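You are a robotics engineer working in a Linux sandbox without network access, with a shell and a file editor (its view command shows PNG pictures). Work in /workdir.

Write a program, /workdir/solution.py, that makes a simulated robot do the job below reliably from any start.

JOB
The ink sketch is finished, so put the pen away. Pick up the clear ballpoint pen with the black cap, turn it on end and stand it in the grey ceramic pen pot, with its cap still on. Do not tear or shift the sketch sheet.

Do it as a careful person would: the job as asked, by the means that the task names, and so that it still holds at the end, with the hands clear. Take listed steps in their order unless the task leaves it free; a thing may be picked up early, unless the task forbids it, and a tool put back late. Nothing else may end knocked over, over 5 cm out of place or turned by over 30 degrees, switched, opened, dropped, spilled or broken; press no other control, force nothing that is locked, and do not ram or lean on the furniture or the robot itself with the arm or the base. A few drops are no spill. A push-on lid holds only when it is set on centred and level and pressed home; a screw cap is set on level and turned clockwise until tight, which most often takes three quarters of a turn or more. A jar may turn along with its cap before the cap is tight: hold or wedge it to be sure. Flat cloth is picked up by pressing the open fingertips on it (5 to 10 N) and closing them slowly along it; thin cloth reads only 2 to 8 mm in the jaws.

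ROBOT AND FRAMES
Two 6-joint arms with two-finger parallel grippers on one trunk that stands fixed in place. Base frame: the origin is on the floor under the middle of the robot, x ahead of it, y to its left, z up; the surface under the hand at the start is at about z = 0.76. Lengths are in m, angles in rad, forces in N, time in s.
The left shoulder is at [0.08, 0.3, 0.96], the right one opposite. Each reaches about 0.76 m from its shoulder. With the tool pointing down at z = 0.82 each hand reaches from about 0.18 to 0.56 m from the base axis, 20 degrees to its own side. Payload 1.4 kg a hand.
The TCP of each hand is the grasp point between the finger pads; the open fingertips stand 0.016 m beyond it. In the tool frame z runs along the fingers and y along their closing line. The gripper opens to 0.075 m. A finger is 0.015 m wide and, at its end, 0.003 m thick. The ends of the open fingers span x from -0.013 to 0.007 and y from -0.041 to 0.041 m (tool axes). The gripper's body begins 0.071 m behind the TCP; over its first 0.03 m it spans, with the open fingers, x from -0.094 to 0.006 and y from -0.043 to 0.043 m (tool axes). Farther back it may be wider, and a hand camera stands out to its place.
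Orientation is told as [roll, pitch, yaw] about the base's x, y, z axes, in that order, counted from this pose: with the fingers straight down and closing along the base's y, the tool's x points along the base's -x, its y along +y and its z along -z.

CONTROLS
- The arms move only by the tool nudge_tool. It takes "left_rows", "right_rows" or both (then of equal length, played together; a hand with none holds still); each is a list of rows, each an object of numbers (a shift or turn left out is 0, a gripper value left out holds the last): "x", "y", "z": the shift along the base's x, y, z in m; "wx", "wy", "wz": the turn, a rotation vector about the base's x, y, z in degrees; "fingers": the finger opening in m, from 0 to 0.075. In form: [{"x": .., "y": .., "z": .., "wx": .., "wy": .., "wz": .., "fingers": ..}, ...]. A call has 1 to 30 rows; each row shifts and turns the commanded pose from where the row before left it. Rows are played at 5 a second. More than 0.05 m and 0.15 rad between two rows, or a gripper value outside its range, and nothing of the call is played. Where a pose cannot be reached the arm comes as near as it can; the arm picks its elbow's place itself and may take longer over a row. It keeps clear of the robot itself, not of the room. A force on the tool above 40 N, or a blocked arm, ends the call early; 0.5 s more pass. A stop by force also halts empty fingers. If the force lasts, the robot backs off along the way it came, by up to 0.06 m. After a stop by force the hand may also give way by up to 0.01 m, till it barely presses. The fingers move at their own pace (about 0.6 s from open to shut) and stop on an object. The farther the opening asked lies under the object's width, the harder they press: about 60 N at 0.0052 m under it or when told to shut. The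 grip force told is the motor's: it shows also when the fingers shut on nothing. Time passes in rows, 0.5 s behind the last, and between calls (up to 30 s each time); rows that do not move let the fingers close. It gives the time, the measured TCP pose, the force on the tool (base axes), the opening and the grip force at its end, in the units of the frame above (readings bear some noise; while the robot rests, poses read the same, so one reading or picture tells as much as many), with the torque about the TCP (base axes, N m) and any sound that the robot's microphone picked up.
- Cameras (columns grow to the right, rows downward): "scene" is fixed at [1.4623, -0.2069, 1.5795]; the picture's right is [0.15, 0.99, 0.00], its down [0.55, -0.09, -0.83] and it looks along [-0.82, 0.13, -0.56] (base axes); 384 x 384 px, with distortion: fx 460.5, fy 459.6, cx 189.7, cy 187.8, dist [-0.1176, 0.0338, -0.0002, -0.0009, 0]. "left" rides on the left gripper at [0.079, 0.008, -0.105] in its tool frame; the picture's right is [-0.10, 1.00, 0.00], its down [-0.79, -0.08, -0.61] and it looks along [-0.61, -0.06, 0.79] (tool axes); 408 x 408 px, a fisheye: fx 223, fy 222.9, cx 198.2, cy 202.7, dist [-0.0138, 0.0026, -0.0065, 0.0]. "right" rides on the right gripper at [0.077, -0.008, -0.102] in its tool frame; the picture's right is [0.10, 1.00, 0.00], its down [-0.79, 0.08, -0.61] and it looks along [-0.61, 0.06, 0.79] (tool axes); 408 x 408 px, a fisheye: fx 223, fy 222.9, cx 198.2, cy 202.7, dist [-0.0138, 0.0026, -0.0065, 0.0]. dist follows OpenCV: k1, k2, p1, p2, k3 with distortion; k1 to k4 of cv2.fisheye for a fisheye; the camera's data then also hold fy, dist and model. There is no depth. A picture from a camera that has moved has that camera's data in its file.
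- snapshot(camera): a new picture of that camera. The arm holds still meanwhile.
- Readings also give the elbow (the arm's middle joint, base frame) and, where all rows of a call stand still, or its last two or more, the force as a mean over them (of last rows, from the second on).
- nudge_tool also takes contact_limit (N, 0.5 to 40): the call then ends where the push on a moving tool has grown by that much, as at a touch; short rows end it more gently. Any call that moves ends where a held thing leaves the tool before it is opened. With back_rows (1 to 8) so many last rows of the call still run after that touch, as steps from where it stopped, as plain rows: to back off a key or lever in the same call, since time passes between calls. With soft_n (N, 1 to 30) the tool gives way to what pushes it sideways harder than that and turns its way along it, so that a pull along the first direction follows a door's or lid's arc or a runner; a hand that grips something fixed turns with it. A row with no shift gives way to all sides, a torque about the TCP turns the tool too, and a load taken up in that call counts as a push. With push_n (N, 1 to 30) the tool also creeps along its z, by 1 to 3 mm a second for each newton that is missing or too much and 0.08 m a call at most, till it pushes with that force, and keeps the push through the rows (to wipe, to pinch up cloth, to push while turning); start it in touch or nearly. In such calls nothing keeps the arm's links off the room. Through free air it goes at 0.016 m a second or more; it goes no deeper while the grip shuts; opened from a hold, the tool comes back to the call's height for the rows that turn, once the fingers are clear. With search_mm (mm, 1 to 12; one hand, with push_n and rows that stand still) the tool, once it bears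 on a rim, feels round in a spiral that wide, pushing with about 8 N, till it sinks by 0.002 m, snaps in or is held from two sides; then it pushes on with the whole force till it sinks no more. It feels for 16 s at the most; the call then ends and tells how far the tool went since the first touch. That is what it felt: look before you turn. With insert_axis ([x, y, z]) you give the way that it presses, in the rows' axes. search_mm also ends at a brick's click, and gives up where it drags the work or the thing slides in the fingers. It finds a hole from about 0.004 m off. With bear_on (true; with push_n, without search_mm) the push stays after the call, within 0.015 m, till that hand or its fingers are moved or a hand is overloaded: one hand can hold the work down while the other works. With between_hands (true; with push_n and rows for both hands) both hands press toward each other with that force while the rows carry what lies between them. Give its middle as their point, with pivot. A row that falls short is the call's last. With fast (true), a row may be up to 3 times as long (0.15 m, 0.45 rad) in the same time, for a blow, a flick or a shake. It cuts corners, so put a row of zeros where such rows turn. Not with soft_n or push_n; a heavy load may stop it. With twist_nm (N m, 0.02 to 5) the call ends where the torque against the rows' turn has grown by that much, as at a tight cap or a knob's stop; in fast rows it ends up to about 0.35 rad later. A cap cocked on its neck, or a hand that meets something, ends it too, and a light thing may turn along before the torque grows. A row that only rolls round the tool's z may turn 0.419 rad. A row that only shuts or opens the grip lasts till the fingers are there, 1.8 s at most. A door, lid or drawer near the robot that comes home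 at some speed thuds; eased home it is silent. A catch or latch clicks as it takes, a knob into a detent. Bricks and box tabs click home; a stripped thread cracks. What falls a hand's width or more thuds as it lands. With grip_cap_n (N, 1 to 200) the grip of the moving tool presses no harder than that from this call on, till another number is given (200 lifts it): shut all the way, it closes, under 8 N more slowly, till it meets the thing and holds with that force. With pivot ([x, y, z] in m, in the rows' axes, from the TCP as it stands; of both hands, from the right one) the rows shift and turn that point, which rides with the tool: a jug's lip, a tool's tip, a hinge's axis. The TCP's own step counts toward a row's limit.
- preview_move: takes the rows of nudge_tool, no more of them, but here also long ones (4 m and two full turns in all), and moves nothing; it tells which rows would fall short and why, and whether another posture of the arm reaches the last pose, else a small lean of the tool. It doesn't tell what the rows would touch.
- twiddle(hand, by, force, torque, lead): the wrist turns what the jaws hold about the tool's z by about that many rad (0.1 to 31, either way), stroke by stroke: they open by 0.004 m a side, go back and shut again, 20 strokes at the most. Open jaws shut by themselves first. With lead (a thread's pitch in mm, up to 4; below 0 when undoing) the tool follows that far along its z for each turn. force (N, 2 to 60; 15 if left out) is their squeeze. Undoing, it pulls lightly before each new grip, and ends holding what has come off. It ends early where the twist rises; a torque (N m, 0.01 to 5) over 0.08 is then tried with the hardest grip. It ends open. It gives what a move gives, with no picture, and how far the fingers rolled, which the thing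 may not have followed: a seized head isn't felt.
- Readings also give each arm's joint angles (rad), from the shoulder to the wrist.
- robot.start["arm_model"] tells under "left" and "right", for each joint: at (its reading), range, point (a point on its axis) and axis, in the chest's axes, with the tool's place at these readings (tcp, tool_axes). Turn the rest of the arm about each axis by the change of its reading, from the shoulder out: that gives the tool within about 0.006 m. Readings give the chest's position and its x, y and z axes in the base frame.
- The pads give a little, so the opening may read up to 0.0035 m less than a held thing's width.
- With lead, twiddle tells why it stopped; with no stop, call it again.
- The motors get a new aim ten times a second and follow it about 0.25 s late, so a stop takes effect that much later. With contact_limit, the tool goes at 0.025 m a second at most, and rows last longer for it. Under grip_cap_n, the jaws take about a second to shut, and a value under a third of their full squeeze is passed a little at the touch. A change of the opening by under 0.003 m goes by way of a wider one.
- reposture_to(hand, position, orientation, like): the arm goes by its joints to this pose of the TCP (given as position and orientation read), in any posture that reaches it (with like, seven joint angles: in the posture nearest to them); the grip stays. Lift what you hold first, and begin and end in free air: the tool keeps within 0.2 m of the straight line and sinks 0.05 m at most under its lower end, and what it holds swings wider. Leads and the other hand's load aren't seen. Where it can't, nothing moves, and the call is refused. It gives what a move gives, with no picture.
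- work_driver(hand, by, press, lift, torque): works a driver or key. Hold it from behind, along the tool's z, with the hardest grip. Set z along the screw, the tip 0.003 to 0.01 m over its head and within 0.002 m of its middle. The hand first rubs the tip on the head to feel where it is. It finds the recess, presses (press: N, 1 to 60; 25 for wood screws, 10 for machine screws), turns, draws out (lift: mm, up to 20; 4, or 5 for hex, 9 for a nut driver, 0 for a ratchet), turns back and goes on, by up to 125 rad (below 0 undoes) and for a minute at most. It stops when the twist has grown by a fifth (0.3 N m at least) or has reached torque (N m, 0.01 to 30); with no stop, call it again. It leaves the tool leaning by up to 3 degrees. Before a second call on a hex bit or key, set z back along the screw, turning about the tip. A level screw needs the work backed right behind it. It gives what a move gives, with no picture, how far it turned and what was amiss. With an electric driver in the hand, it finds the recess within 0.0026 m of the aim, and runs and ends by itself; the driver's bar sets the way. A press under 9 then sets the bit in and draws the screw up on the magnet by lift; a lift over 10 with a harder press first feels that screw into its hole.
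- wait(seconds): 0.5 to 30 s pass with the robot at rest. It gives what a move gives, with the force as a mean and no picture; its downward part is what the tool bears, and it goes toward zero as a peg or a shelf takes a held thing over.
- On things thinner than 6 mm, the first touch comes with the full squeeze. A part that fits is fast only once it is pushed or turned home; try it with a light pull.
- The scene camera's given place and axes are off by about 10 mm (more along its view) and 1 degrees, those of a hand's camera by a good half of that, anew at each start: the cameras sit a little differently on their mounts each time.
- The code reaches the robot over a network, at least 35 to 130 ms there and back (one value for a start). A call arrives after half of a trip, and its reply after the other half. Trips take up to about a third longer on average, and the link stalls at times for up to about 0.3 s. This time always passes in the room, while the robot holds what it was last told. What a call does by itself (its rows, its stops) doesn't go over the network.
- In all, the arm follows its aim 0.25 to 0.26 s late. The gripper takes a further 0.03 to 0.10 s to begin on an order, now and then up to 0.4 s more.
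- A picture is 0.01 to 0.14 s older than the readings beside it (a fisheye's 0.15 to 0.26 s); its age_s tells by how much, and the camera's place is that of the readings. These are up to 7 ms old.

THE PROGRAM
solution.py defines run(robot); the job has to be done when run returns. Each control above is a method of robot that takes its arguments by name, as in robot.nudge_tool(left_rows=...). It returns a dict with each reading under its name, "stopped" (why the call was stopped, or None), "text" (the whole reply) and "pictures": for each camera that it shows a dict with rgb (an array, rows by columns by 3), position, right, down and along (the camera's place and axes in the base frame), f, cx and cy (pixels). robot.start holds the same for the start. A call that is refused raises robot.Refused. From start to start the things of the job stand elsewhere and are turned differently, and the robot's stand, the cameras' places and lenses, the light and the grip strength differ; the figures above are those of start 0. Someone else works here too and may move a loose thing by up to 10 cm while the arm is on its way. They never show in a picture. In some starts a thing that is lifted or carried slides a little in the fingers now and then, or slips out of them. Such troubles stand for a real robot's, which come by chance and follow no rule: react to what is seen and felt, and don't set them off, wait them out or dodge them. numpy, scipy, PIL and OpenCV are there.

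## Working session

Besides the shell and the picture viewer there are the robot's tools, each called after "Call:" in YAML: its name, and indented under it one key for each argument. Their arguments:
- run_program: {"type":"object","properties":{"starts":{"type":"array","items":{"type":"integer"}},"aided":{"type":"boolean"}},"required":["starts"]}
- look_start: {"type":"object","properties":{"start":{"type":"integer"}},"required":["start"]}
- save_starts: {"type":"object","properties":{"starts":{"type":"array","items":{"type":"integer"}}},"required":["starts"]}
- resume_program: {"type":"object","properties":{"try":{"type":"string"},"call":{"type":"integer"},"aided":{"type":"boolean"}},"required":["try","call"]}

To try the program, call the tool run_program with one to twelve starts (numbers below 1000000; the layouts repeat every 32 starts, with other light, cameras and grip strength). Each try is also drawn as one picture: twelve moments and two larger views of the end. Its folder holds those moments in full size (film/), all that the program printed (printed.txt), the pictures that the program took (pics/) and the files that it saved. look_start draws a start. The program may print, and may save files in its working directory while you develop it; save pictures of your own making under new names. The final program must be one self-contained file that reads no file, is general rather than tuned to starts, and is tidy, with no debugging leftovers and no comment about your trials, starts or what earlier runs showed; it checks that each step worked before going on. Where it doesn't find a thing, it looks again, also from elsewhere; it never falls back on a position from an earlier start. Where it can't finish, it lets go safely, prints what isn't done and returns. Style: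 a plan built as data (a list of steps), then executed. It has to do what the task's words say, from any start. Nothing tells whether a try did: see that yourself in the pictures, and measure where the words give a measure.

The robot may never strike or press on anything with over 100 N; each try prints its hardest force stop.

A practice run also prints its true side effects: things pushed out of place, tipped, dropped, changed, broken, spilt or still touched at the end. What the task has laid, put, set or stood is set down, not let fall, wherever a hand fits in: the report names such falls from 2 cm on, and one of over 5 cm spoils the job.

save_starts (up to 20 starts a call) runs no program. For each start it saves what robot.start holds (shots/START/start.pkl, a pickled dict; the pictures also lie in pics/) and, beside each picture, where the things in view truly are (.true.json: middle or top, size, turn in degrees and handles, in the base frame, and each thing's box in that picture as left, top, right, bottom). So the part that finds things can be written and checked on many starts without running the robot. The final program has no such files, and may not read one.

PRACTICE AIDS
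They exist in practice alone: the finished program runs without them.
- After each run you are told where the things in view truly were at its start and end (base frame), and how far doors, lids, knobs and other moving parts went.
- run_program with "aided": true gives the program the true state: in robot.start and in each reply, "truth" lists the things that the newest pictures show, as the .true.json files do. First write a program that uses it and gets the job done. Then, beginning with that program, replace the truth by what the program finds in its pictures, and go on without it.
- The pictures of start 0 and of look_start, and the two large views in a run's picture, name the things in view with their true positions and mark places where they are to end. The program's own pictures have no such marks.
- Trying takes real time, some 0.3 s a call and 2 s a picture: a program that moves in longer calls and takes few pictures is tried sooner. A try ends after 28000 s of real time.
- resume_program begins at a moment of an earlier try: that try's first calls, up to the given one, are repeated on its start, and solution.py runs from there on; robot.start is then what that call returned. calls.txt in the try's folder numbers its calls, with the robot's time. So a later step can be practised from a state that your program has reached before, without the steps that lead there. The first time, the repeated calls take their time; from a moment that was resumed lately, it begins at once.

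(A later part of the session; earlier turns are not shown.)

View /tmp/sheet045.png

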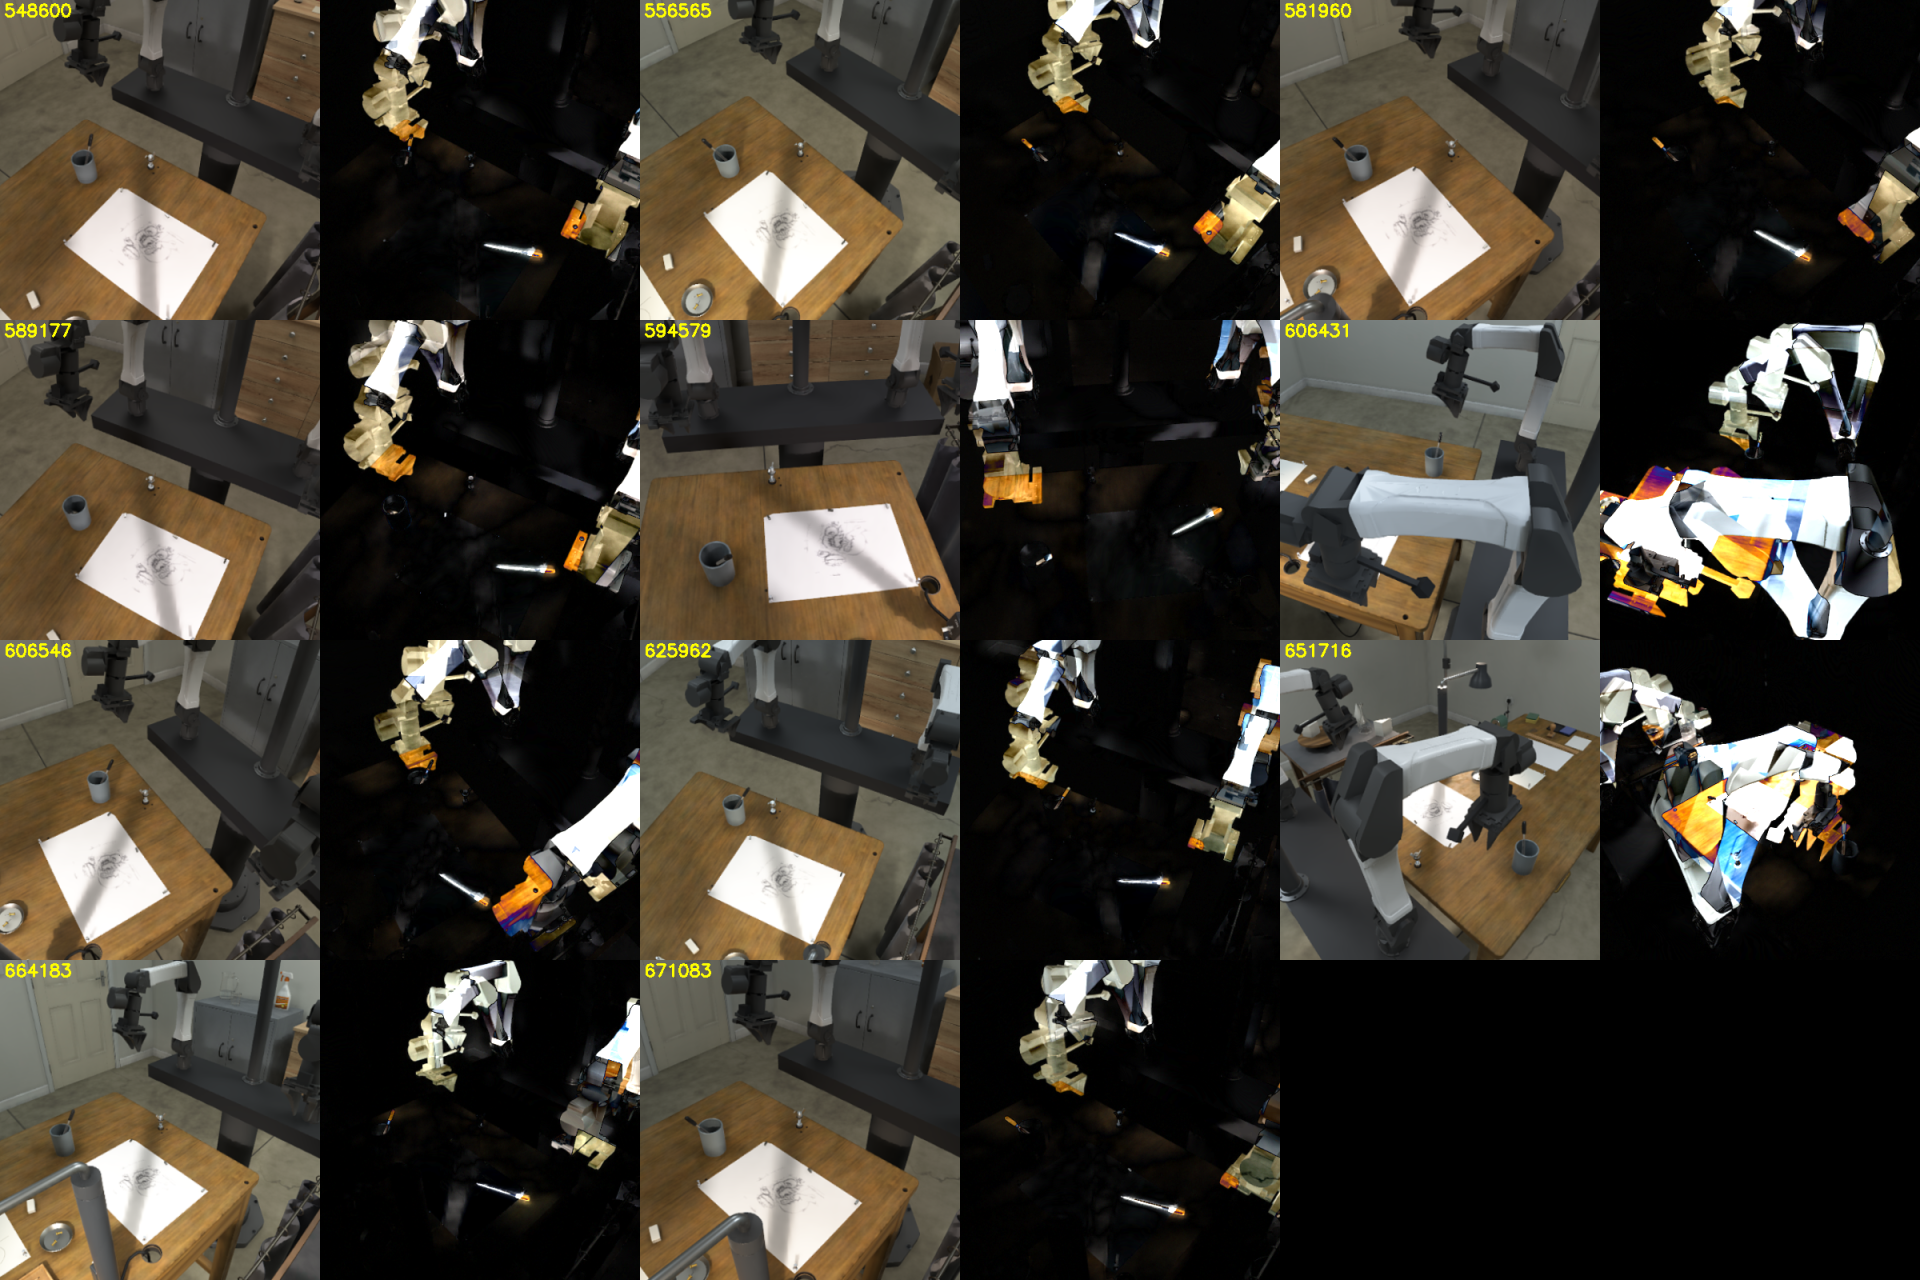

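View /tmp/sheet046.png

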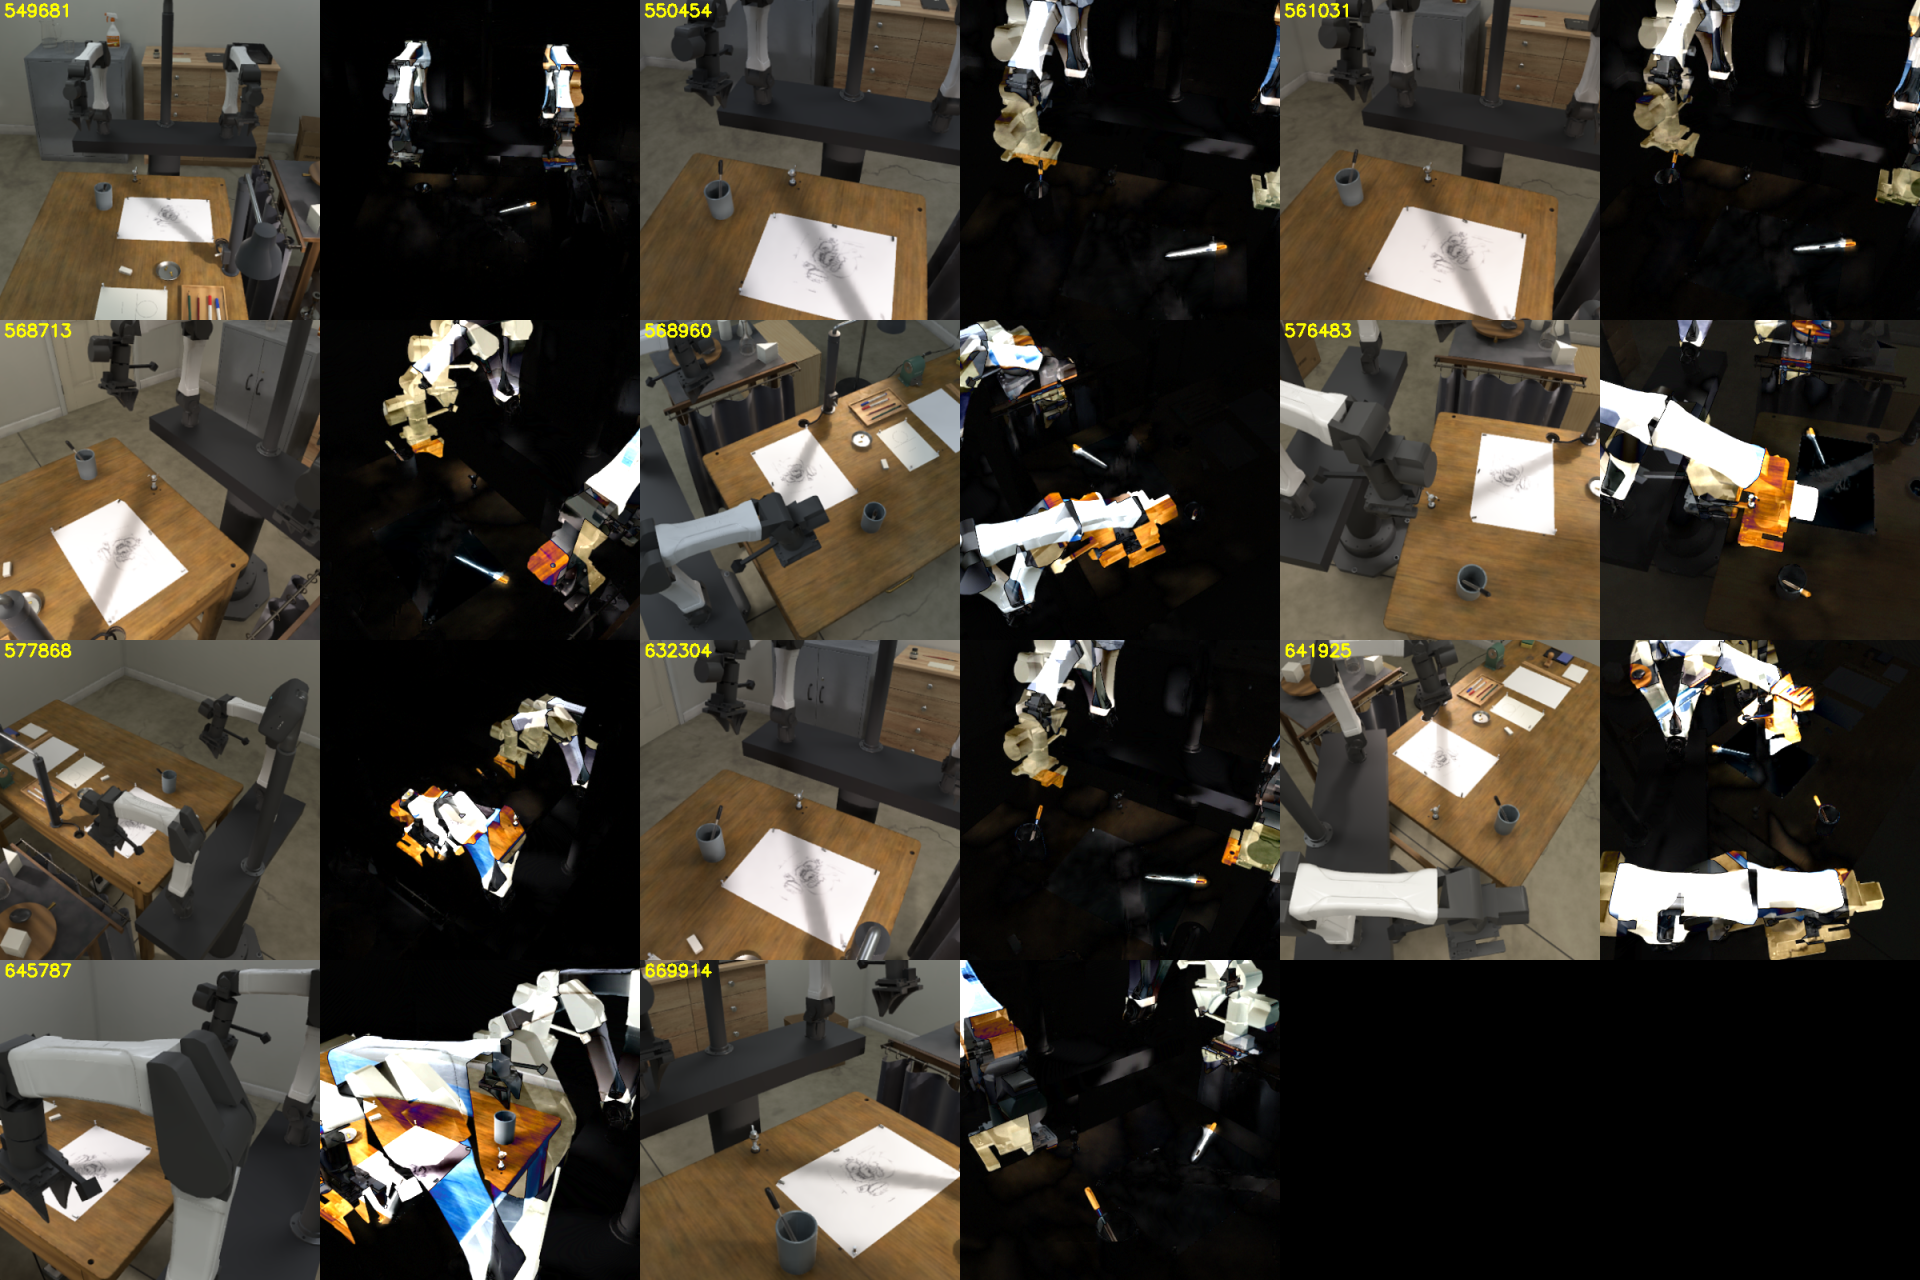

